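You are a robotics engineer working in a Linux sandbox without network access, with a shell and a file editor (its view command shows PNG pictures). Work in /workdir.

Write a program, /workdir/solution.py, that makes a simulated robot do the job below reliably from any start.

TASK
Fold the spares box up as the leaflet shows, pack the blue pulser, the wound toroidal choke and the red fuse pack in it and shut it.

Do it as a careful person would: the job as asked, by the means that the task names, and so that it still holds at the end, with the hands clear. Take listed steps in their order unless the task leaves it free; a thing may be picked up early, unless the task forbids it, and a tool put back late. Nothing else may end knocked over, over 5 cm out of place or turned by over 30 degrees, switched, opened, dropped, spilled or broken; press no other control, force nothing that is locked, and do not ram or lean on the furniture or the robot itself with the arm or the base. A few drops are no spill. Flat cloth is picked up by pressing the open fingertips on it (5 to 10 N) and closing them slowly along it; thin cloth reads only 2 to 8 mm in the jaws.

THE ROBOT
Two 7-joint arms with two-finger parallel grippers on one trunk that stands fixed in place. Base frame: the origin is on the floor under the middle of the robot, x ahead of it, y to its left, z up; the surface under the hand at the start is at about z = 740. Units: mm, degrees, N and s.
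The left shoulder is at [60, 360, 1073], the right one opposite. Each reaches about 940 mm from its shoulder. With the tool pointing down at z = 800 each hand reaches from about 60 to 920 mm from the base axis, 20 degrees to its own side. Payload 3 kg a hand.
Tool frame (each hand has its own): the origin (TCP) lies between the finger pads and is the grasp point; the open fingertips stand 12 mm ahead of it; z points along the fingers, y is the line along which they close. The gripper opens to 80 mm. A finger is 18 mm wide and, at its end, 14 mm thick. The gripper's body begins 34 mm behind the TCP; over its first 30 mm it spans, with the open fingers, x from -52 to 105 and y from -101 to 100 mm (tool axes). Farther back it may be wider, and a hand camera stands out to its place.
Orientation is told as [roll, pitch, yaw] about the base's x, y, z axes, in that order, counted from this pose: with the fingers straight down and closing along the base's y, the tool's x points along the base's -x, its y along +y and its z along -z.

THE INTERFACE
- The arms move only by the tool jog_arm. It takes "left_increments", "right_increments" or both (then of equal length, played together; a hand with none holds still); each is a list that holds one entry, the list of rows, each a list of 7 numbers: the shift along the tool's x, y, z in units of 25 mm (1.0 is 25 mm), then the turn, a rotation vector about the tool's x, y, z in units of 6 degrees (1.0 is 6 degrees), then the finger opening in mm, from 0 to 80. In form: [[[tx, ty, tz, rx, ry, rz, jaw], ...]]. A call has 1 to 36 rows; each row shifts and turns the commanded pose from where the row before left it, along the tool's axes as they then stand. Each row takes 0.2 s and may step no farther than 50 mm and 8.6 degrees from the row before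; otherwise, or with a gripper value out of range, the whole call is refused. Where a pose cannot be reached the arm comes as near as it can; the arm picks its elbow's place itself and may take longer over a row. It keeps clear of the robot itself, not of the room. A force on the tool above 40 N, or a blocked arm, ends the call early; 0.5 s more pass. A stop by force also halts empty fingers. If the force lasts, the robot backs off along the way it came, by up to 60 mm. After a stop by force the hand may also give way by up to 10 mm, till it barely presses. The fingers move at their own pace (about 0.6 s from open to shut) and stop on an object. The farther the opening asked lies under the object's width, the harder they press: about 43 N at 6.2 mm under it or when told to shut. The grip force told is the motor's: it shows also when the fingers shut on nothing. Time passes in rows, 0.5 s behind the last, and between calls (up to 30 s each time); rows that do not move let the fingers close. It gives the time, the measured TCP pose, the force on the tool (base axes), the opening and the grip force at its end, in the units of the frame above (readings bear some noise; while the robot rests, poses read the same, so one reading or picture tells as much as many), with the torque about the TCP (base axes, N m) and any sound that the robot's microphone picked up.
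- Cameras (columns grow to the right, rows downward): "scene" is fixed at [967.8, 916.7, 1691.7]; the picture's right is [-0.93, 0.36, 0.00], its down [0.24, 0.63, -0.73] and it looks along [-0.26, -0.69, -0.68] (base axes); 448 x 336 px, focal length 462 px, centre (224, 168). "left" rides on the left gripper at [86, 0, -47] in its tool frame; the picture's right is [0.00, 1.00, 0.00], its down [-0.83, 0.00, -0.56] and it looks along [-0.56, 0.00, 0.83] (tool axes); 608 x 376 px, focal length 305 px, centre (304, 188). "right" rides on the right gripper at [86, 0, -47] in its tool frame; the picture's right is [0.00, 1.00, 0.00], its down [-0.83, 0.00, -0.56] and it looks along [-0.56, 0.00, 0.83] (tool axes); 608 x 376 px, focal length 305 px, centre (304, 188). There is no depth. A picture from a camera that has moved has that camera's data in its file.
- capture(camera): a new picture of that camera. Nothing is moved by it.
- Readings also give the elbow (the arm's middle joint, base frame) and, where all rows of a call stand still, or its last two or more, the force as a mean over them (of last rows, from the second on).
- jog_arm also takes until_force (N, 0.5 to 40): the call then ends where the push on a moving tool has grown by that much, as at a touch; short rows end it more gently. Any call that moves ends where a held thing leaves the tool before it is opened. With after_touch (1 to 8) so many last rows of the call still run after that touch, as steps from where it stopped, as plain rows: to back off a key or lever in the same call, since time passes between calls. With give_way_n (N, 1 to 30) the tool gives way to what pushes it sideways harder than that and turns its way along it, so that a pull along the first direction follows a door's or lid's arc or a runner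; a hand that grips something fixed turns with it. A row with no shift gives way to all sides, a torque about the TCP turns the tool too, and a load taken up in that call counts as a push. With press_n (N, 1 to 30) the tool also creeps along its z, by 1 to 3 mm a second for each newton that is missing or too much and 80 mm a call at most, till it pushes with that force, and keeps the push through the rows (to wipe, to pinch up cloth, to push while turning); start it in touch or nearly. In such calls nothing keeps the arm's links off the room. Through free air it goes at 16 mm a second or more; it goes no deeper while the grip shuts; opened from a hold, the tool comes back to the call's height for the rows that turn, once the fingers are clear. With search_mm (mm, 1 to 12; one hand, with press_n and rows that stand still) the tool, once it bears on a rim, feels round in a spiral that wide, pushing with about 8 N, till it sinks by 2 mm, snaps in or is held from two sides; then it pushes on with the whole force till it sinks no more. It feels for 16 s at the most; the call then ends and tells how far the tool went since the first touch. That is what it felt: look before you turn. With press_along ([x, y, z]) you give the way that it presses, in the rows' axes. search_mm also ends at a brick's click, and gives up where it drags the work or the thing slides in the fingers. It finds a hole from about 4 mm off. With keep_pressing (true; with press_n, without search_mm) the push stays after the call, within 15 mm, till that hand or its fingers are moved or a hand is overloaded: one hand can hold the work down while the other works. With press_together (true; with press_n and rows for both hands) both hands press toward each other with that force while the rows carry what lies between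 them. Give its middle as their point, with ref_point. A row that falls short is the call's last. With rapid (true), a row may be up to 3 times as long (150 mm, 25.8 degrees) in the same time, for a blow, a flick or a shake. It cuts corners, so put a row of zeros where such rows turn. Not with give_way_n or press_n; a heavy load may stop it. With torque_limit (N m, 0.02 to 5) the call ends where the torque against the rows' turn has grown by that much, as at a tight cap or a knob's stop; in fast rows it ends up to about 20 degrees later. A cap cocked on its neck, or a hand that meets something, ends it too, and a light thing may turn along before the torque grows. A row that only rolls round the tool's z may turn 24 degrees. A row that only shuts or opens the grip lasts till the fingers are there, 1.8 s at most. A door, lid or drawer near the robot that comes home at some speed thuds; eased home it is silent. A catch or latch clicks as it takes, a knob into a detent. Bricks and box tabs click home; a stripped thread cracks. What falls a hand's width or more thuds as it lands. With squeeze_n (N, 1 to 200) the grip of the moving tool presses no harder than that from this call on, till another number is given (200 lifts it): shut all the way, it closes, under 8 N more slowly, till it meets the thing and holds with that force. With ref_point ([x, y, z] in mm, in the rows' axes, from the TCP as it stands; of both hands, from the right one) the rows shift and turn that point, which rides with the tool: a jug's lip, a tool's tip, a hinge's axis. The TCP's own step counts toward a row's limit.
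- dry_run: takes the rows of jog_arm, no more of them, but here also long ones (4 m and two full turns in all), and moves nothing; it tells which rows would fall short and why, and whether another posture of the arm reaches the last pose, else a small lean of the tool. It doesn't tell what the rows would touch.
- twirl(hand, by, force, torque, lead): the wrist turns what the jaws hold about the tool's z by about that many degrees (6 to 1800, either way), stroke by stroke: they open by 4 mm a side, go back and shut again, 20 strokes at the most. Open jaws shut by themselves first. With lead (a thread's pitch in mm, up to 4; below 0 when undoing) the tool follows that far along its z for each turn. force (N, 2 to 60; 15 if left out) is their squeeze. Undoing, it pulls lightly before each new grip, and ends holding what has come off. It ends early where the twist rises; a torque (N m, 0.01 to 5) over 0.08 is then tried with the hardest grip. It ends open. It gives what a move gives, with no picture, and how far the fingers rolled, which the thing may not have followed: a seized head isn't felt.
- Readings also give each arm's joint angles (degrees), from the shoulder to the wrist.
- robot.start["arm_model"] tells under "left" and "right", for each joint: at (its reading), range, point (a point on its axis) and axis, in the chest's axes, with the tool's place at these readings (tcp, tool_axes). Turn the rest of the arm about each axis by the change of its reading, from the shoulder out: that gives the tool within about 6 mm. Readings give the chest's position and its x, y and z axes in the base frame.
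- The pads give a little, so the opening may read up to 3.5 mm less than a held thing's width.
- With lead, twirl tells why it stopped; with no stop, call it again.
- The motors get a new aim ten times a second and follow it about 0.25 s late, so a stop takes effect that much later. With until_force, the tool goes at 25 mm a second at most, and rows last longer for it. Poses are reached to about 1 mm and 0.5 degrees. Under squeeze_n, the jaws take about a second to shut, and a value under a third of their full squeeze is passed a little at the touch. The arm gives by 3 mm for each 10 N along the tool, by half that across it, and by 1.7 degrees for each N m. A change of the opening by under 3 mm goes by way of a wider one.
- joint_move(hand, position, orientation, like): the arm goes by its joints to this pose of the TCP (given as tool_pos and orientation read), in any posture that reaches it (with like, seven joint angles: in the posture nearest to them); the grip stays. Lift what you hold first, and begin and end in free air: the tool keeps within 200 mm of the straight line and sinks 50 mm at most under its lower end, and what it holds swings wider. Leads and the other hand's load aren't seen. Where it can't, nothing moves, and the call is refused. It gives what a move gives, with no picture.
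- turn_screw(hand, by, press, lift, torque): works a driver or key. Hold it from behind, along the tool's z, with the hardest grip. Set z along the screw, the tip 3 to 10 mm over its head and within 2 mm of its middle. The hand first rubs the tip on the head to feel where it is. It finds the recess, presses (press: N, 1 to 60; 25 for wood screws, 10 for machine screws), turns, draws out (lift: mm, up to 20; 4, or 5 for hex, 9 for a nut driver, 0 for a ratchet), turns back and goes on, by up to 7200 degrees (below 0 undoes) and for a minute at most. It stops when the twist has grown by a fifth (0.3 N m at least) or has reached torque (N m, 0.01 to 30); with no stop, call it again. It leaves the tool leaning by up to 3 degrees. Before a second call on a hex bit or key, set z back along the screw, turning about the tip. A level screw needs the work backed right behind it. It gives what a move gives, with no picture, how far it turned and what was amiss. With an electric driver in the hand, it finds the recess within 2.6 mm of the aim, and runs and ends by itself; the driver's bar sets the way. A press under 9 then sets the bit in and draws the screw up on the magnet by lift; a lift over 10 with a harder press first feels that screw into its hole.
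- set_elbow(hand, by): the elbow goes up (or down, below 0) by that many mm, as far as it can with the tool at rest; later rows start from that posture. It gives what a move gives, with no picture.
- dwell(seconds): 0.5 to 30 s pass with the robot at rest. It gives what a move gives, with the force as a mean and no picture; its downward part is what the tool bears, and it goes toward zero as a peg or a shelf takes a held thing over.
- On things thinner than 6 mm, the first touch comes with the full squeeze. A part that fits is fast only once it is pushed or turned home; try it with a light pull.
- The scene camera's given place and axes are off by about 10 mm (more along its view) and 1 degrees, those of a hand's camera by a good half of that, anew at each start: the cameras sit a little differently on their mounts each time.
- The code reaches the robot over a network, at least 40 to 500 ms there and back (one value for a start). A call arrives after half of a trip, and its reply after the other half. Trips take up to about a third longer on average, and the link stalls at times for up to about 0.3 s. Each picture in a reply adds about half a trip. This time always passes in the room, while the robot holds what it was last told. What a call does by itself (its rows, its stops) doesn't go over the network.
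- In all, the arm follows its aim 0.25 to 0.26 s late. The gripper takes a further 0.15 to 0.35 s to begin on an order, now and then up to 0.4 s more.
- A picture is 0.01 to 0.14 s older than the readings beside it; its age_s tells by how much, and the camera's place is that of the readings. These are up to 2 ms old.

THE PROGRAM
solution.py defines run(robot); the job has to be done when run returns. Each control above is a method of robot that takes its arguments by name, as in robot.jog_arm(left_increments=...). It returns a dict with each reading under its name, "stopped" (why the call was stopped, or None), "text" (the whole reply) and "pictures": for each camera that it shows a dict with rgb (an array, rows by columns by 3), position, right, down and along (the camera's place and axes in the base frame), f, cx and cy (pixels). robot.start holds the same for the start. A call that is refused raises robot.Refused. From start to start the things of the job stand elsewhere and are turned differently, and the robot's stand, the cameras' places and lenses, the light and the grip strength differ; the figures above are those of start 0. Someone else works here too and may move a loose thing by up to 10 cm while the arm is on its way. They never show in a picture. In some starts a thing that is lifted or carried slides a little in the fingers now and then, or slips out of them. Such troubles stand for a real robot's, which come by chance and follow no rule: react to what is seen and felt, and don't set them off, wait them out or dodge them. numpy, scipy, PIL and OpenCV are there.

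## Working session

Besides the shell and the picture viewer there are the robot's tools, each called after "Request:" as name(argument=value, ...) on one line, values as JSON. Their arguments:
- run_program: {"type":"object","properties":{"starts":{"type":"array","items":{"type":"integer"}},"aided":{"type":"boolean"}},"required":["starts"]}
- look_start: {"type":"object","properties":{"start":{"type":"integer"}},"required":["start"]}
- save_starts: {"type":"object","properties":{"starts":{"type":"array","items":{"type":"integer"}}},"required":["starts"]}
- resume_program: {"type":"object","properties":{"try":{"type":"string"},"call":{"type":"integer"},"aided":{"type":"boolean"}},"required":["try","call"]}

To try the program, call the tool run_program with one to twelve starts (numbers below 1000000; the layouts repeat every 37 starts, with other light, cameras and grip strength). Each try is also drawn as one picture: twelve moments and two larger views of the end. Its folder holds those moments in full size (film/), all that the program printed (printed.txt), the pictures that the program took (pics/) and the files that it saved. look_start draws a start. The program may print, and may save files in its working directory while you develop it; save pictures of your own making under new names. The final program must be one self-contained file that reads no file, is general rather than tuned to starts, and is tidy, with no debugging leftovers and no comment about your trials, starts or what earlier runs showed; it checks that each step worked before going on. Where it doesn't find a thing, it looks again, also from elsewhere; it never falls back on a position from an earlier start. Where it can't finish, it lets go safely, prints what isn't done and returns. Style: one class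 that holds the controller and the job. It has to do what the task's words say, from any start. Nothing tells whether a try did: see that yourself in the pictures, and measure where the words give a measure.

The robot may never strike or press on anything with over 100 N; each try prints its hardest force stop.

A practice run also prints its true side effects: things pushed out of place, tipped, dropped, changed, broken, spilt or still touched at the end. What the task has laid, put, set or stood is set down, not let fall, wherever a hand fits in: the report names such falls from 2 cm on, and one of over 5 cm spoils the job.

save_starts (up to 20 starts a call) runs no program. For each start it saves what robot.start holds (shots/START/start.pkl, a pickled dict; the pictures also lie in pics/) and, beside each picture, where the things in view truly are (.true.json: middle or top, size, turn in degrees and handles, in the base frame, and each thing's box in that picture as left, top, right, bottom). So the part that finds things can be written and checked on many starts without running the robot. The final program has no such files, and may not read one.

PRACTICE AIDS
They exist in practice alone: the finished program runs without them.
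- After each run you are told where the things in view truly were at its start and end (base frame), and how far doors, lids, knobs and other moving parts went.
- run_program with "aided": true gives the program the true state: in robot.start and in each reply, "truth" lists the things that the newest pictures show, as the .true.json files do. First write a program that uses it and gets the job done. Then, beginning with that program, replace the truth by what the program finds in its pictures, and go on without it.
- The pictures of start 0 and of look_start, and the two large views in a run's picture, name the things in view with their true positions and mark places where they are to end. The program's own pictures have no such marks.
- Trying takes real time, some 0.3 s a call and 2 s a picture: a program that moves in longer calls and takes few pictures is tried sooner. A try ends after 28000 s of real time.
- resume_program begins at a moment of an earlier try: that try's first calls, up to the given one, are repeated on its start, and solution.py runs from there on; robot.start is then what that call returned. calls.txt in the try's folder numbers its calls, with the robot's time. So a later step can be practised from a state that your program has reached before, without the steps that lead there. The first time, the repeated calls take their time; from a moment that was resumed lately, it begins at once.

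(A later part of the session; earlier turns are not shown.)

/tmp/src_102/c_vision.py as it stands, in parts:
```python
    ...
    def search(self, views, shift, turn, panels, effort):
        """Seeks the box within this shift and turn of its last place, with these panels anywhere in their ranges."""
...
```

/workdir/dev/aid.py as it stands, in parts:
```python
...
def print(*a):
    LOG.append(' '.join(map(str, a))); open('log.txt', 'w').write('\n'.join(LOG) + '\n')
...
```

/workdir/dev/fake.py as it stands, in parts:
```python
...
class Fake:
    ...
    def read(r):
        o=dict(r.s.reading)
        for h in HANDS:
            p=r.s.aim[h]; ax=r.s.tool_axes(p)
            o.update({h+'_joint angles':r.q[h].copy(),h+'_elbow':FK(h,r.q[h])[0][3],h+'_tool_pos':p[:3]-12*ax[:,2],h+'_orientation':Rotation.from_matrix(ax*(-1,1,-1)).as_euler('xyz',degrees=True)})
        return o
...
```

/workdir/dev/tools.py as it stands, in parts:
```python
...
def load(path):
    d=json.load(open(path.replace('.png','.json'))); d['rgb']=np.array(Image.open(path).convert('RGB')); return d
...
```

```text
truly, at the start (base frame, mm): spares box middle [566.0, -26.0, 741.0], turned -110.0 degrees; blue pulser middle [828.0, -262.0, 750.0], turned -55.0 degrees; spares box inside top [567.0, -26.0, 743.0], turned -110.0 degrees; wound toroidal choke middle [616.0, -241.0, 750.0], turned -129.0 degrees; red fuse pack middle [471.0, -243.0, 750.0], turned -19.0 degrees; spares box left side middle [602.0, 73.0, 741.0], turned to -0.0 degrees (shut 90.0, open 0.0); spares box front wall middle [469.0, 10.0, 741.0], turned to -0.0 degrees (shut 90.0, open 0.0); spares box left front ear middle [503.0, 109.0, 741.0], turned to -0.0 degrees (shut 90.0, open 0.0); spares box back wall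 middle [663.0, -61.0, 741.0], turned to -0.0 degrees (shut 90.0, open 0.0); spares box left back ear middle [698.0, 38.0, 741.0], turned to 0.0 degrees (shut 90.0, open 0.0); spares box wall top middle [443.0, 19.0, 741.0], turned to -0.0 degrees (shut 90.0, open 0.0); spares box inner wall middle [418.0, 28.0, 741.0], turned to 0.0 degrees (shut 90.0, open 0.0); spares box right side middle [529.0, -125.0, 741.0], turned to 0.0 degrees (shut 90.0, open 0.0); spares box right front ear middle [431.0, -89.0, 741.0], turned to -0.0 degrees (shut 90.0, open 0.0); spares box right back ear middle [626.0, -160.0, 741.0], turned to 0.0 degrees (shut 90.0, open 0.0); leaflet middle [663.0, -438.0, 873.0], turned 177.0 degrees
truly, at the end (base frame, mm): spares box wall top middle [403.0, 50.0, 790.0], turned to 83.2 degrees (shut 90.0, open 0.0); spares box lid middle [479.0, 18.0, 790.0], turned to 91.1 degrees (shut 90.0, open 0.0); spares box lid flap middle [411.0, 47.0, 772.0], turned to 88.7 degrees (shut 90.0, open 0.0); spares box inner wall middle [407.0, 49.0, 767.0], turned to 95.9 degrees (shut 90.0, open 0.0); spares box front wall middle [400.0, 51.0, 766.0], turned to 89.4 degrees (shut 90.0, open 0.0); spares box back wall middle [547.0, -11.0, 766.0], turned to 88.3 degrees (shut 90.0, open 0.0); spares box left lid wing middle [505.0, 88.0, 772.0], turned to 98.6 degrees (shut 90.0, open 0.0); spares box left side middle [505.0, 96.0, 766.0], turned to 89.7 degrees (shut 90.0, open 0.0); spares box right lid wing middle [447.0, -49.0, 772.0], turned to 98.3 degrees (shut 90.0, open 0.0); spares box right side middle [441.0, -55.0, 766.0], turned to 89.1 degrees (shut 90.0, open 0.0); leaflet middle [663.0, -438.0, 873.0], turned 177.0 degrees
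truly, parts that move: spares box left side turns from 90 (shut) to 0 (open) degrees: -0 at the start, -0 to 152 on the way, 89.7 at the end; spares box front wall turns from 90 (shut) to 0 (open) degrees: -0 at the start, -0.3 to 90.6 on the way, 89.4 at the end; spares box left front ear turns from 90 (shut) to 0 (open) degrees: -0 at the start, -48 to 90.4 on the way, 89.6 at the end; spares box back wall turns from 90 (shut) to 0 (open) degrees: -0 at the start, -1.1 to 90.5 on the way, 88.3 at the end; spares box left back ear turns from 90 (shut) to 0 (open) degrees: 0 at the start, -47.9 to 91.4 on the way, 89.5 at the end; spares box wall top turns from 90 (shut) to 0 (open) degrees: -0 at the start, -0 to 89.3 on the way, 83.2 at the end; spares box inner wall turns from 90 (shut) to 0 (open) degrees: 0 at the start, 0 to 135 on the way, 95.9 at the end; spares box right side turns from 90 (shut) to 0 (open) degrees: 0 at the start, 0 to 149.2 on the way, 89.1 at the end

start 118: the program ran to its end; ended at 651 s after 302 calls; force stops 0; side effects: none; picture: runs/103_start118/film.png
truly, at the start (base frame, mm): spares box middle [473.0, 16.0, 741.0], turned -102.0 degrees; blue pulser middle [887.0, -150.0, 750.0], turned 63.0 degrees; spares box inside top [475.0, 16.0, 743.0], turned -102.0 degrees; wound toroidal choke middle [600.0, -210.0, 750.0], turned -51.0 degrees; red fuse pack middle [378.0, -232.0, 750.0], turned 106.0 degrees; leaflet middle [669.0, -363.0, 873.0], turned -178.0 degrees; spares box left side middle [494.0, 119.0, 741.0], turned to 0.0 degrees (shut 90.0, open 0.0); spares box left back ear middle [595.0, 99.0, 741.0], turned to 0.0 degrees (shut 90.0, open 0.0); spares box left front ear middle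 [391.0, 140.0, 741.0], turned to -0.0 degrees (shut 90.0, open 0.0); spares box back wall middle [574.0, -5.0, 741.0], turned to -0.0 degrees (shut 90.0, open 0.0); spares box front wall middle [372.0, 37.0, 741.0], turned to -0.0 degrees (shut 90.0, open 0.0); spares box left lid wing middle [692.0, 68.0, 741.0], turned to 0.0 degrees (shut 90.0, open 0.0); spares box wall top middle [345.0, 42.0, 741.0], turned to -0.0 degrees (shut 90.0, open 0.0); spares box inner wall middle [318.0, 48.0, 741.0], turned to 0.0 degrees (shut 90.0, open 0.0); spares box lid middle [670.0, -25.0, 741.0], turned to 0.0 degrees (shut 90.0, open 0.0); spares box right side middle [452.0, -88.0, 741.0], turned to 0.0 degrees (shut 90.0, open 0.0)
truly, at the end (base frame, mm): spares box wall top middle [344.0, 55.0, 790.0], turned to 83.1 degrees (shut 90.0, open 0.0); spares box lid middle [425.0, 37.0, 790.0], turned to 92.1 degrees (shut 90.0, open 0.0); spares box lid flap middle [352.0, 53.0, 771.0], turned to 87.5 degrees (shut 90.0, open 0.0); spares box inner wall middle [348.0, 54.0, 767.0], turned to 96.0 degrees (shut 90.0, open 0.0); spares box front wall middle [341.0, 55.0, 766.0], turned to 89.4 degrees (shut 90.0, open 0.0); spares box back wall middle [497.0, 22.0, 766.0], turned to 87.4 degrees (shut 90.0, open 0.0); spares box left lid wing middle [438.0, 110.0, 772.0], turned to 98.3 degrees (shut 90.0, open 0.0); spares box left side middle [436.0, 118.0, 766.0], turned to 89.6 degrees (shut 90.0, open 0.0); spares box right lid wing middle [407.0, -35.0, 772.0], turned to 98.3 degrees (shut 90.0, open 0.0); spares box right side middle [401.0, -41.0, 766.0], turned to 89.1 degrees (shut 90.0, open 0.0); leaflet middle [669.0, -363.0, 873.0], turned -178.0 degrees
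truly, parts that move: spares box left side turns from 90 (shut) to 0 (open) degrees: 0 at the start, 0 to 155.5 on the way, 89.6 at the end; spares box left back ear turns from 90 (shut) to 0 (open) degrees: 0 at the start, -60.6 to 89.6 on the way, 89.4 at the end; spares box left front ear turns from 90 (shut) to 0 (open) degrees: -0 at the start, -60.7 to 90.6 on the way, 89.6 at the end; spares box back wall turns from 90 (shut) to 0 (open) degrees: -0 at the start, -1.2 to 90.5 on the way, 87.4 at the end; spares box front wall turns from 90 (shut) to 0 (open) degrees: -0 at the start, -0.3 to 90.6 on the way, 89.4 at the end; spares box left lid wing turns from 90 (shut) to 0 (open) degrees: 0 at the start, 0 to 172 on the way, 98.3 at the end; spares box wall top turns from 90 (shut) to 0 (open) degrees: -0 at the start, -0 to 89.6 on the way, 83.1 at the end; spares box inner wall turns from 90 (shut) to 0 (open) degrees: 0 at the start, 0 to 131.6 on the way, 96 at the end

start 122: the program ran to its end; ended at 673 s after 322 calls; force stops 0; side effects: none; picture: runs/103_start122/film.png
truly, at the start (base frame, mm): spares box middle [593.0, 61.0, 741.0], turned -19.0 degrees; blue pulser middle [875.0, 196.0, 750.0], turned 27.0 degrees; spares box inside top [593.0, 63.0, 743.0], turned -19.0 degrees; wound toroidal choke middle [619.0, -190.0, 750.0], turned 50.0 degrees; red fuse pack middle [805.0, 23.0, 750.0], turned -92.0 degrees; spares box left lid wing middle [569.0, 286.0, 741.0], turned to 0.0 degrees (shut 90.0, open 0.0); spares box left back ear middle [526.0, 193.0, 741.0], turned to 0.0 degrees (shut 90.0, open 0.0); spares box right front ear middle [659.0, -72.0, 741.0], turned to -0.0 degrees (shut 90.0,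 open 0.0); spares box inner wall middle [542.0, -88.0, 741.0], turned to 0.0 degrees (shut 90.0, open 0.0); spares box wall top middle [551.0, -62.0, 741.0], turned to -0.0 degrees (shut 90.0, open 0.0); spares box lid middle [658.0, 252.0, 741.0], turned to -0.0 degrees (shut 90.0, open 0.0); spares box back wall middle [626.0, 159.0, 741.0], turned to -0.0 degrees (shut 90.0, open 0.0); spares box front wall middle [559.0, -36.0, 741.0], turned to -0.0 degrees (shut 90.0, open 0.0); spares box left side middle [493.0, 96.0, 741.0], turned to 0.0 degrees (shut 90.0, open 0.0); leaflet middle [923.0, -127.0, 873.0], turned -132.0 degrees; spares box lid flap middle [688.0, 340.0, 741.0], turned to 0.0 degrees (shut 90.0, open 0.0)
truly, at the end (base frame, mm): spares box wall top middle [520.0, -158.0, 790.0], turned to 81.8 degrees (shut 90.0, open 0.0); spares box lid middle [552.0, -82.0, 789.0], turned to 93.0 degrees (shut 90.0, open 0.0); spares box lid flap middle [523.0, -151.0, 769.0], turned to 86.7 degrees (shut 90.0, open 0.0); spares box inner wall middle [521.0, -155.0, 767.0], turned to 97.3 degrees (shut 90.0, open 0.0); spares box front wall middle [519.0, -161.0, 766.0], turned to 89.5 degrees (shut 90.0, open 0.0); spares box back wall middle [581.0, -15.0, 766.0], turned to 87.4 degrees (shut 90.0, open 0.0); spares box right lid wing middle [620.0, -114.0, 771.0], turned to 97.3 degrees (shut 90.0, open 0.0); spares box right side middle [624.0, -120.0, 766.0], turned to 90.3 degrees (shut 90.0, open 0.0); spares box left lid wing middle [483.0, -55.0, 771.0], turned to 97.7 degrees (shut 90.0, open 0.0); spares box left side middle [474.0, -56.0, 766.0], turned to 89.3 degrees (shut 90.0, open 0.0); leaflet middle [923.0, -127.0, 873.0], turned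 -132.0 degrees
truly, parts that move: spares box left lid wing turns from 90 (shut) to 0 (open) degrees: 0 at the start, -0.1 to 172 on the way, 97.7 at the end; spares box left back ear turns from 90 (shut) to 0 (open) degrees: 0 at the start, -39.7 to 92.4 on the way, 89.5 at the end; spares box right front ear turns from 90 (shut) to 0 (open) degrees: -0 at the start, -46.8 to 90.2 on the way, 89.6 at the end; spares box inner wall turns from 90 (shut) to 0 (open) degrees: 0 at the start, 0 to 130.4 on the way, 97.3 at the end; spares box wall top turns from 90 (shut) to 0 (open) degrees: -0 at the start, -0 to 86 on the way, 81.8 at the end; spares box lid turns from 90 (shut) to 0 (open) degrees: -0 at the start, -0.8 to 93 on the way, 93 at the end; spares box back wall turns from 90 (shut) to 0 (open) degrees: -0 at the start, -0.6 to 90.5 on the way, 87.4 at the end; spares box front wall turns from 90 (shut) to 0 (open) degrees: -0 at the start, -0.2 to 90.7 on the way, 89.5 at the end
```

```bash
cd /workdir; dev/S 103
```

```text
== 103_start112
  #284 fit // q0.75 err[-0.7 1.3 -0.4] FL69/88
  end LS89 RS89 RF90 RB90 LF90 LB90 WT84 IW96 FW90 FL88 LW99 RW99 LID92 BW88
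== 103_start115
  #10 slide_blank t34 A[-34.5 268.8 3.3] F[-1 0 2] w60 B[34.5 27.9 3.3] F[0 0 2] w60 | box=[-1 24]-1t0 // stopped in row 16 (right hand):
  #211 travel t511 B[181. 153.5 82.9] F[0 1 0] w0 | // stopped in row 3 (right hand): the held thing left the tool
  packing the blue pulser: a hand was stopped
  #254 travel t566 B[185.6 166.1 83.9] F[-1 -1 2] w0 | // stopped in row 2 (right hand): the held thing left the tool
  packing the wound toroidal choke: a hand was stopped
  end LS90 RS91 RF90 RB89 LF90 LB90 WT83 IW96 FW89 FL87 LW99 RW99 LID93 BW87
== 103_start118
  #266 part // choke True [0.5 3.3 25. ] least0.86
  #284 fit // q0.75 err[1.3 -1.3 0.6] FL53/89
  #302 fit // q0.73 err[0.7 -1. 0.3] FL56/88
  end LS88 RS89 RF90 RB89 LF90 LB90 WT83 IW96 FW89 FL89 LW99 RW98 LID91 BW87
== 103_start121
  packing the wound toroidal choke: the grasp missed
  #314 fit // q0.68 err[-1.9 0.9 -0.1] LID74/92 FL76/88
  #332 fit // q0.74 err[-1.2 -0.2 0. ] FL67/87
  end LS89 RS90 RF90 RB89 LF90 LB90 WT86 IW94 FW89 FL88 LW99 RW99 LID92 BW88
== 103_start122
  #97 fit // q0.82 err[0.2 -0.7 -0.6] FW12/1 slope56/72
  #196 part // choke True [-3.5 1.2 -30. ] least0.86
  #235 fit // q0.64 err[0.2 -2.1 0.1] LW90/98
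  #239 fit // q0.73 err[1.1 -1.1 -0.5] FL88/66
  end LS89 RS90 RF90 RB89 LF89 LB90 WT82 IW97 FW89 FL87 LW98 RW98 LID93 BW87
== 103_start125
  #9 slide_blank t34 A[-34. 247.4 3.4] F[-1 0 1] w60 B[35.5 7.5 3.4] F[-1 0 0] w60 | box=[-1 7]-0t0 // stopped in row 12 (right hand):
  #10 slide_blank t37 A[-34.1 251.8 3.5] F[0 1 2] w60 B[34. 11.7 3.3] F[0 0 1] w60 | box=[-1 12]-1t0 // stopped in row 7 (right hand): t
  #11 slide_blank t39 A[-33.8 272.2 3.3] F[-1 -1 2] w60 B[35.4 33.8 3.4] F[1 0 2] w60 | box=[-1 33]-1t0 // stopped in row 10 (right hand):
  sliding the box into reach: a hand was stopped
  #249 pick t630 B[165.5 -52. 3.6] F[0 1 -1] w72 | // stopped in row 4 (right hand): the force on the tool changed by as much as was asked
  packing the red fuse pack: a hand was stopped
  #291 fit // q0.66 err[-0.2 -1.7 0.8] LID73/94
  #295 fit // q0.40 err[-125.3 -74.4 17. ] FW79/89 BW66/88 LID82/94 slope257/269
  Not done: finding the box again, and all that follows it.
  end LS91 RS90 RF90 RB90 LF90 LB90 WT88 IW91 FW89 FL86 LW99 RW99 LID94 BW88
== 103_start126
  #228 fit // q0.82 err[-0.8 -2. 0.7] FL80/66
  #239 pick t525 A[-240.9 88.8 21.7] F[-1 1 0] w72 | // stopped in row 3 (right hand): the force on the tool changed by as much as was asked
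  packing the red fuse pack: a hand was stopped
  #245 fit // q0.82 err[-0.2 -3.1 0.7] FL75/66 slope259/268
  #266 part // choke True [-0.3 2.1 -27. ] least0.86
  #282 fit // q0.78 err[0.8 -0.6 -0.1] FL71/89
  end LS88 RS90 RF90 RB90 LF90 LB90 WT83 IW96 FW89 FL89 LW98 RW99 LID91 BW88
== 103_start130
  #59 part // pack True [-6.4 -3.8 0. ] least0.86
  #102 part // pack True [-6.6 -3.9 2. ] least0.86
  #256 fit // q0.86 err[0.4 -0.1 -0.2] BW17/28
  #303 fit // q0.80 err[0.5 0. 0.1] RW90/99 FL59/87
  end LS90 RS91 RF90 RB86 LF90 LB90 WT83 IW96 FW89 FL87 LW99 RW99 LID92 BW88
== 103_start136
  #7 part // pack False [-263. 281. -44.] () least0.6
  #119 roll_front t297 B[17.4 -69.4 7.1] F[1 0 2] w9 | box=[-1 7]0t0 IW=112 // stopped in row 1 (right hand): the held thing left the tool
  #236 part // choke False [-20.3 -14.3 -5. ] least0.6
  #240 part // choke False [-20.3 -14.3 -5. ] least0.5
  #256 part // choke False [-20.3 -14.3 -5. ] least0.5
  #266 part // choke False [-20.3 -14.3 -5. ] least0.5
  Not done: finding the wound toroidal choke, and all that follows it.
  end LS89 RS90 RF90 RB87 LF90 LB84 WT83 IW96 FW89 FL67 LW99 RW99 BW30 LID0
== 103_start138
  #196 raise_lid t517 A[-49.2 51.7 212.7] F[-11 9 -2] w4 | box=[-3 -22]-9t3 RS=92 RB=88 LID=37 FL=26 // the right forearm leant on something, up to 18 N
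  #197 raise_lid t524 A[-45.7 229.6 128. ] F[2 -6 -4] w3 | box=[-3 -3]-0t1 RS=90 RB=85 LID=10 FL=90 // the right forearm leant on something, up to 25 N
  #285 part // choke True [-0.5 0.3 -19. ] least0.86
  #288 shut_lid t664 A[-28.3 271.3 100.8] F[0 0 0] w40 B[27.7 -106.6 83.9] F[1 0 2] w0 | // left hand out of reach, : row 5 (row 5: joint 7 at its end (1 is at the shoulder); short by 13.0 mm and 0.0 degrees)
  left q[40. -5. -5. 166. -95. 10. 119.] e[110. 329. 1393.] right q[22. 53. 10. 72. -1. 65. -141.] e[329. -233. 1202.]
  shutting the lid: a hand could not reach its place
  #298 shut_lid t680 A[-25.9 267.4 101.9] F[0 1 0] w40 B[25.5 -110.5 84.4] F[0 -1 0] w0 | // left hand out of reach, : row 5 (row 5: joint 7 at its end (1 is at the shoulder); short by 11.0 mm and 0.0 degrees)
  left q[19. -5. 17. 165. -93. 8. 118.] e[108. 322. 1394.] right q[22. 54. 11. 71. -2. 66. -141.] e[334. -230. 1197.]
  shutting the lid: a hand could not reach its place
  #308 shut_lid t696 A[-26. 270.1 100.7] F[1 0 0] w40 B[26.1 -109.1 94.9] F[-1 0 0] w0 | // left hand out of reach, : row 4 (row 4: joint 7 at its end (1 is at the shoulder); short by 5.0 mm and 0.0 degrees)
  left q[13. -5. 22. 165. -94. 8. 120.] e[103. 320. 1393.] right q[23. 49. 11. 79. -5. 58. -138.] e[322. -231. 1221.]
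  shutting the lid: a hand could not reach its place
  Not done: shutting the lid, and all that follows it.
  end LS89 RS90 RF90 RB85 LF90 LB84 WT82 IW97 FW90 FL66 LW99 RW98 LID12 BW20
== 103_start140
  #202 fit // q0.59 err[0. -1.1 0.5] LS104/89
  #317 fit // q0.70 err[-0.4 -0.6 -0. ] LID85/93
  end LS90 RS90 RF90 RB89 LF90 LB90 WT82 IW97 FW89 FL87 LW99 RW98 LID93 BW87
== 103_start146
  #165 raise_lid t442 A[-51.7 53.2 212.8] F[-13 5 -6] w4 | box=[-8 -32]-12t6 RS=92 RB=88 LID=47 FL=27 // left hand out of reach, : row 19 (row 19: the arm is stretched; short by 4.0 mm and 0.0 degrees) // the rig
  left q[32. 66. 8. 28. -2. 116. -78.] e[326. 175. 1130.] right q[2. 37. 12. 112. -11. 32. -134.] e[313. -332. 1278.]
  #166 raise_lid t450 A[-37.1 228.1 127.3] F[-2 -4 -2] w3 | box=[-2 -7]1t3 RB=85 LID=15 FL=89 // the right forearm leant on something, up to 21 N
  #184 pick t484 B[47.2 -187.7 2.9] F[0 0 1] w75 | // stopped in row 4 (right hand): the force on the tool changed by as much as was asked
  packing the blue pulser: a hand was stopped
  #190 fit // q0.83 err[-0.2 -0.5 0.2] slope259/268
  #232 travel t576 B[195.9 194.7 88.2] F[0 0 -1] w0 | // stopped in row 3 (right hand): the held thing left the tool
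  packing the wound toroidal choke: a hand was stopped
  #238 fit // q0.83 err[-1. -0.6 -0.3] slope252/268
  #240 part // choke True [1.4 5. 13. ] least0.6
  #242 part // choke False [1.4 5. 13. ] least0.6
  #246 part // choke False [1.4 5. 13. ] least0.5
  #264 part // choke False [1.4 5. 13. ] least0.5
  #272 part // choke False [1.4 5. 13. ] least0.5
  Not done: finding the wound toroidal choke, and all that follows it.
  end LS90 RS92 RF90 RB85 LF90 LB85 WT87 IW92 FW89 FL67 LW99 RW99 LID13 BW18
```

```bash
cd /workdir && dev/T 103_start136 choke; dev/G 103_start136 205 240 200 | grep -v joint_move; dev/T 103_start146 choke; dev/G 103_start146 224 246 200| grep -v joint_move; cat dev/show.py; ls runs/103_start146/pics | tail -30 | paste -sd' '
```

```text
1 look_over [ 679. -194.  750. -137.    0.] box 175 112
168 skim_table [ 694. -181.  763. -128.   76.] box 160 198
172 bear_on [ 700. -175.  759.   54.  104.] box 155 205
175 lift_edge [ 698. -181.  759.   49.  104.] box 165 202
#205 travel t516 A[-402.2 96.1 233.2] F[0 0 0] w60 | 
#206 travel t517 A[-431.6 103.3 299.4] F[1 0 0] w60 |
#207 travel t518 A[-490.7 120. 299.6] F[1 0 0] w60 | 
#208 travel t520 B[102.1 19.1 190.1] F[0 0 -1] w75 | 
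#209 travel t521 B[132.3 123.1 212.5] F[0 0 0] w75 |
#210 travel t523 B[161.5 228.3 237.4] F[-1 0 1] w75 | 
#211 travel t525 B[191. 334.7 79.5] F[0 1 -1] w75 |
#212 part pulser True [-1.4 -2.2 -1.1] least0.6
#213 travel t527 B[192.3 336.2 80.2] F[0 1 0] w75 | 
#214 pick t528 B[192.2 336. 35.] F[0 0 1] w75 | 
#215 pick t530 B[192.9 336. 3.3] F[1 -1 0] w75 | 
#216 pick t532 B[193. 336. 3.7] F[0 -1 1] w55 | 
#217 travel t534 B[192.7 335.5 83.9] F[1 0 -1] w55 | 
#218 travel t535 B[180.2 227.8 83.7] F[0 1 -1] w55 | 
#219 travel t536 B[167.6 118.8 83.6] F[-1 0 -1] w55 | 
#220 travel t538 B[106.9 39.7 83.5] F[0 1 -1] w55 | 
#221 travel t539 B[20.9 -24.8 82.1] F[1 1 0] w55 | 
#222 travel t540 B[20.8 -24.8 37.3] F[0 0 -1] w55 | 
#223 travel t541 B[21. -24.4 15.1] F[0 0 0] w55 | 
#224 transfer t544 B[20.7 -24.4 6.5] F[-1 -1 1] w55 | 
#225 transfer t546 B[20.5 -25. 73.5] F[0 1 0] w65 | 
#226 part pulser True [-1.7 -1.4 -0.6] least0.6
#227 rise t548 B[21.1 -24.5 198.7] F[-1 0 0] w65 |
#230 fit q0.79 err[-1.2 -2.1 -0.1] 
#230 part pulser True [-0.3 -1. 4.] least0.86
#231 travel t552 B[36.8 8.4 229.7] F[0 0 0] w62 | box=[-2 2]0t0
#232 travel t553 B[63.1 56.7 235.7] F[1 0 0] w62 | 
#233 travel t555 B[89. 104.7 242.] F[1 0 0] w62 | 
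#234 travel t556 B[115.4 153. 248.3] F[0 0 0] w62 | 
#235 travel t559 B[167. 250.3 79.] F[1 0 0] w62 |
#236 part // choke False [-20.3 -14.3 -5.] least0.6
#237 rise t561 B[166.9 249.6 197.8] F[-1 0 -1] w62 | 
#240 part // choke False [-20.3 -14.3 -5.] least0.5
1 look_over [ 384. -225.  750.  -16.    0.] box 197 111
232 travel [ 384. -214.  759.  -13.  104.] box 192 196
#224 travel t563 B[154.7 158.8 183.4] F[-1 1 0] w62 |
#225 travel t565 B[183.2 195.3 137.2] F[0 0 1] w62 | 
#226 travel t566 B[183.1 195.5 77.7] F[0 1 1] w62 | 
#227 part choke True [-1.1 0.9 2.] least0.6
#228 travel t568 B[182.7 196.2 78.9] F[0 -1 0] w62 | 
#229 pick t569 B[189.9 195.6 34.1] F[0 0 0] w62 |
#230 pick t571 B[196.2 194.7 2.8] F[0 0 0] w62 | 
#231 pick t573 B[196.1 194.7 2.8] F[-1 0 0] w41 | 
#232 travel t576 B[195.9 194.7 88.2] F[0 0 -1] w0 | // stopped in row 3 (right hand): the held thing left the tool; the commanded pose is now the measured one
packing the wound toroidal choke: a hand was stopped
#233 let_go t578 A[-411.6 402.9 297.3] F[0 0 0] w70 | 
#234 let_go t580 B[195.8 194.6 88.2] F[0 0 -1] w70 | 
#235 rise t581 B[195.3 195.2 163.8] F[0 0 0] w70 |
#238 fit // q0.83 err[-1. -0.6 -0.3] slope252/268
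#238 part pack True [-1.3 -0. -0.] least0.86
#239 travel t585 B[188.6 193.8 80.] F[0 0 0] w62 | box=[-1 -1]0t0
#240 part // choke True [1.4 5. 13.] least0.6
#241 travel t587 B[174.1 200.8 79.7] F[0 0 -1] w62 | 
#242 part // choke False [1.4 5. 13.] least0.6
#243 rise t590 B[174.3 200.9 174.9] F[0 -1 0] w62 | 
#246 part // choke False [1.4 5. 13.] least0.5
"""show.py run n n ...: pictures at these moments"""
import sys; A=sys.argv[1:]
exec(open('/workdir/dev/vis.py').read())
M=moments(A[0]); ims=[]
for n in A[1:]:
    r,P=min(M,key=lambda m:abs(m[0]['n']-int(n))); s=blank(); s.__dict__.update(r['state']); print(r['n'],list(P))
    ims+=[draw(s,prepared(c,p)) for c,p in P.items()]
sheet(ims,3,.85)
267_right.json 267_right.png 276_left.json 276_left.png 277_right.json 277_right.png 278_scene.json 278_scene.png 280_right.json 280_right.png 282_right.json 282_right.png 284_left.json 284_left.png 285_right.json 285_right.png 286_scene.json 286_scene.png 302_left.json 302_left.png 303_right.json 303_right.png 304_scene.json 304_scene.png 310_left.json 310_left.png 311_right.json 311_right.png 312_scene.json 312_scene.png
```

```bash
cd /workdir && python3 dev/show.py 103_start146 240 242 246; cp pics/a.png pics/b.png;  python3 dev/show.py 103_start136 236 240;  dev/G 103_start136 160 180 200 | grep -v joint_move
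```

```text
240 ['right']
243 ['right']
247 ['left', 'right', 'scene']
237 ['right']
241 ['left', 'right', 'scene']
#160 rise t404 A[-132.3 200.3 129.5] F[0 0 -1] w30 B[44.9 191.9 128.4] F[-1 1 0] w60 | box=[-1 2]-0t0
#162 fit q0.81 err[-0.2 1.2 -0.1] 
#163 station t410 A[-46.3 200.4 129.6] F[1 0 0] w60 B[112.7 200.3 130.3] F[0 0 1] w0 | box=[1 0]0t0
#164 hold_and_reach t411 B[113.1 200.4 69.8] F[-1 0 0] w0 A[-48.2 200.1 70.6] F[1 0 0] w60 |
#165 hold_and_reach t414 B[112.6 199.9 10.1] F[0 -1 0] w0 A[-47.3 200.6 4.5] F[-4 -4 15] w60 | 
#166 bear_on t416 A[-47.3 200.7 4.4] F[-6 -6 22] w60 | box=[1 1]0t0
#167 fold_panel t419 B[132.1 200.2 9.] F[0 -2 7] w0 | 
#168 skim_table t421 B[131.3 199.3 2.8] F[1 -4 10] w0 | 
#169 skim_table t422 B[131.3 199.3 2.8] F[-1 -2 9] w0 | 
#170 skim_table t423 B[131.4 199.3 2.9] F[-1 -2 6] w0 | 
#171 skim_table t424 B[131.4 199.3 2.9] F[-1 -1 7] w0 | 
#172 bear_on t426 B[125.7 200. 2.7] F[10 -2 6] w0 | 
#173 bear_on t428 B[125.7 199.9 2.8] F[15 0 7] w0 | 
#174 lift_edge t430 B[117.3 199.7 25.9] F[14 -1 3] w0 | box=[0 1]0t0 RW=35
#175 lift_edge t432 B[134.2 199.1 3.2] F[0 0 2] w0 | box=[5 1]0t0 RW=13
#176 fold_panel t440 B[54. 199. 8.6] F[7 -6 10] w0 | box=[5 2]0t0 RW=172
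#177 fold_panel t446 B[131.7 199.3 39.1] F[0 0 -1] w0 | RW=99
#178 rise t447 A[-42.3 199.7 129.5] F[0 0 -1] w60 B[130.9 199.9 126.] F[1 0 0] w0 | box=[5 1]0t0
#180 fit q0.82 err[0.6 0.8 -0.1] 
#180 part pulser True [-3.1 -1.1 -0.6] least0.86
```

View /workdir/pics/b.png

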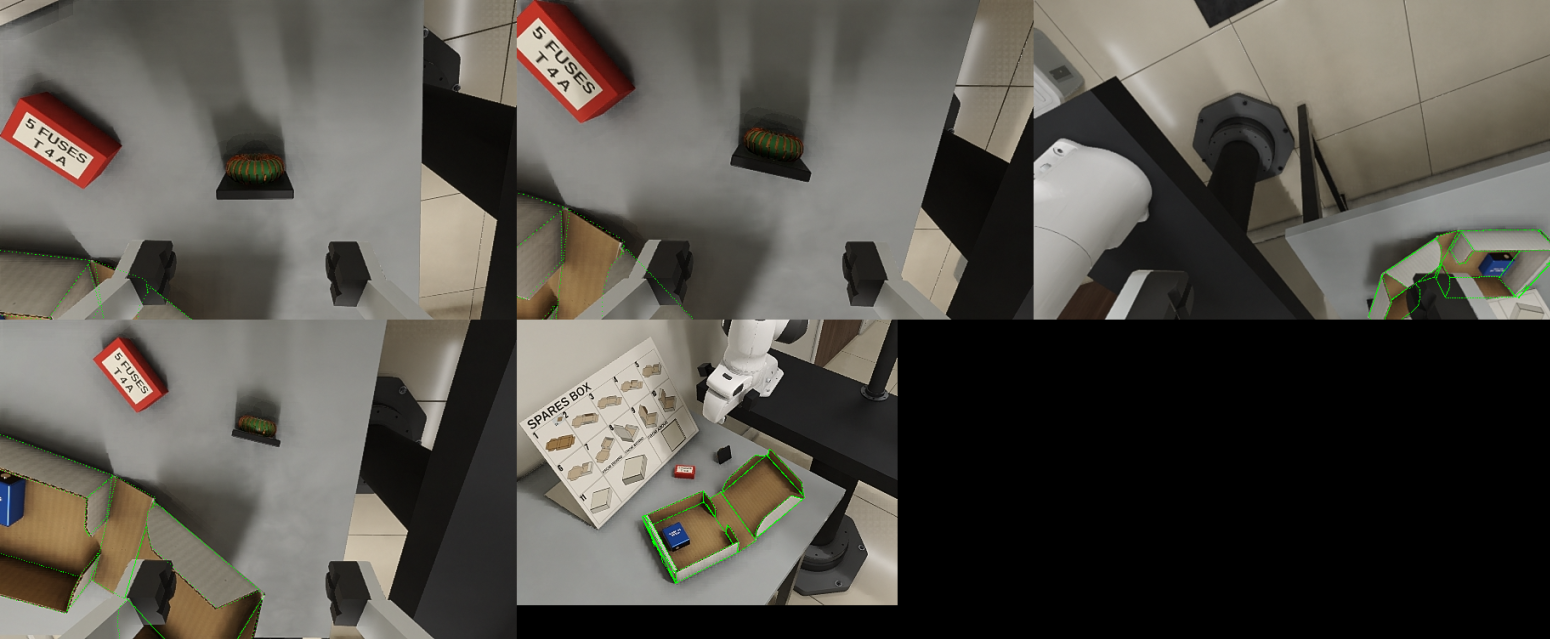

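View /workdir/pics/a.png

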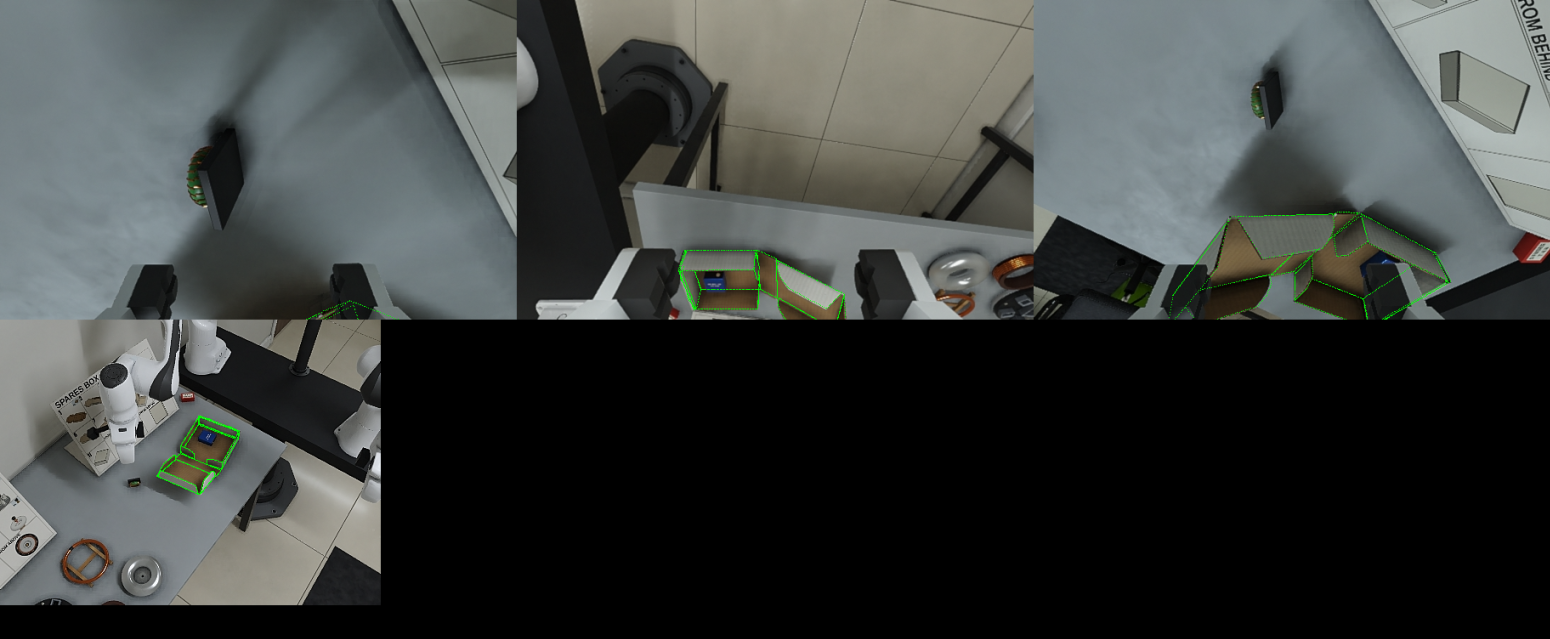

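```bash
cd /workdir && cat dev/T; python3 - <<'P'
import glob,re,pickle,numpy as np
tot=set()
for f in sorted(glob.glob('/workdir/runs/*/log.txt')):
    L=open(f).read().split('\n'); d=f.rsplit('/',1)[0]
    if any(' transfer ' in l for l in L): tot.add(d.split('_')[-1])
    for i,l in enumerate(L):
        if 'left the tool' in l and re.search('travel|transfer|pick|carry',l):
            n=int(l.split()[0][1:])
            try: R=[pickle.loads(r) for r in pickle.load(open(d+'/records.pkl','rb'))]
            except Exception as e: continue
            r=[r for r in R if r['n']<=n+8][-1]; r0=[r for r in R if r['n']<n][-1]
            print(d.split('/')[-1],l[:60],[ (k.split()[-1],round(r['T'][k]['tilt']),round(float(np.hypot(*(np.array(r['T'][k]['centre'])-r0['T'][k]['centre'])[:2])))) for k in ('blue pulser','wound toroidal choke','red fuse pack') if k in r['T'] and k in L[i+1]])
print(len(tot))
P
```

```text
#!/usr/bin/env python3
# T run name: when a thing moved
import sys,glob,pickle,numpy as np
d=sorted(glob.glob(f'/workdir/runs/{sys.argv[1]}*'),key=len)[0]; last=None
L={int(l.split()[0][1:]):l for l in list(open(d+'/log.txt'))[::-1] if l[0]=='#'}
for r in map(pickle.loads,pickle.load(open(d+'/records.pkl','rb'))):
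    t=[v for k,v in r['T'].items() if sys.argv[2] in k and 'goal' not in k]
    if not t: continue
    t=t[0]; v=np.r_[t['centre'],t['yaw'],t.get('tilt',0)]; st=r['state']; a=np.radians(st['yaw']); u=(v[:3]-st['origin'])
    if last is None or abs(v-last).max()>3: print(r['n'],L.get(r['n'],'x x').split()[1],v.round(),'box',round(st['mirror']*(u[0]*np.cos(a)+u[1]*np.sin(a))),round(-u[0]*np.sin(a)+u[1]*np.cos(a))); last=v
089_start22 #191 travel t490 B[190.9  55.5  67.7] F[0 0 0] w0 |  // stop [('choke', 0, 2)]
092_start2 #247 travel t678 B[146.9  27.   66.5] F[-1  1  1] w0 |  // s [('pack', 0, 7)]
095_start51 #195 travel t518 B[226.9 263.4  72.1] F[1 1 0] w0 |  // stop [('pulser', 0, 4)]
095_start51 #220 travel t559 B[136.1 134.5  75.9] F[ 0 -1  0] w0 |  // s [('pulser', 0, 71)]
097_start63 #207 travel t527 B[160.  148.5  77.2] F[0 0 1] w0 |  // stop [('pulser', 0, 35)]
103_start115 #211 travel t511 B[181.  153.5  82.9] F[0 1 0] w0 |  // stop [('pulser', 0, 4)]
103_start115 #254 travel t566 B[185.6 166.1  83.9] F[-1 -1  2] w0 |  // s [('choke', 0, 0)]
103_start146 #232 travel t576 B[195.9 194.7  88.2] F[ 0  0 -1] w0 |  // s [('choke', 104, 11)]
59
```

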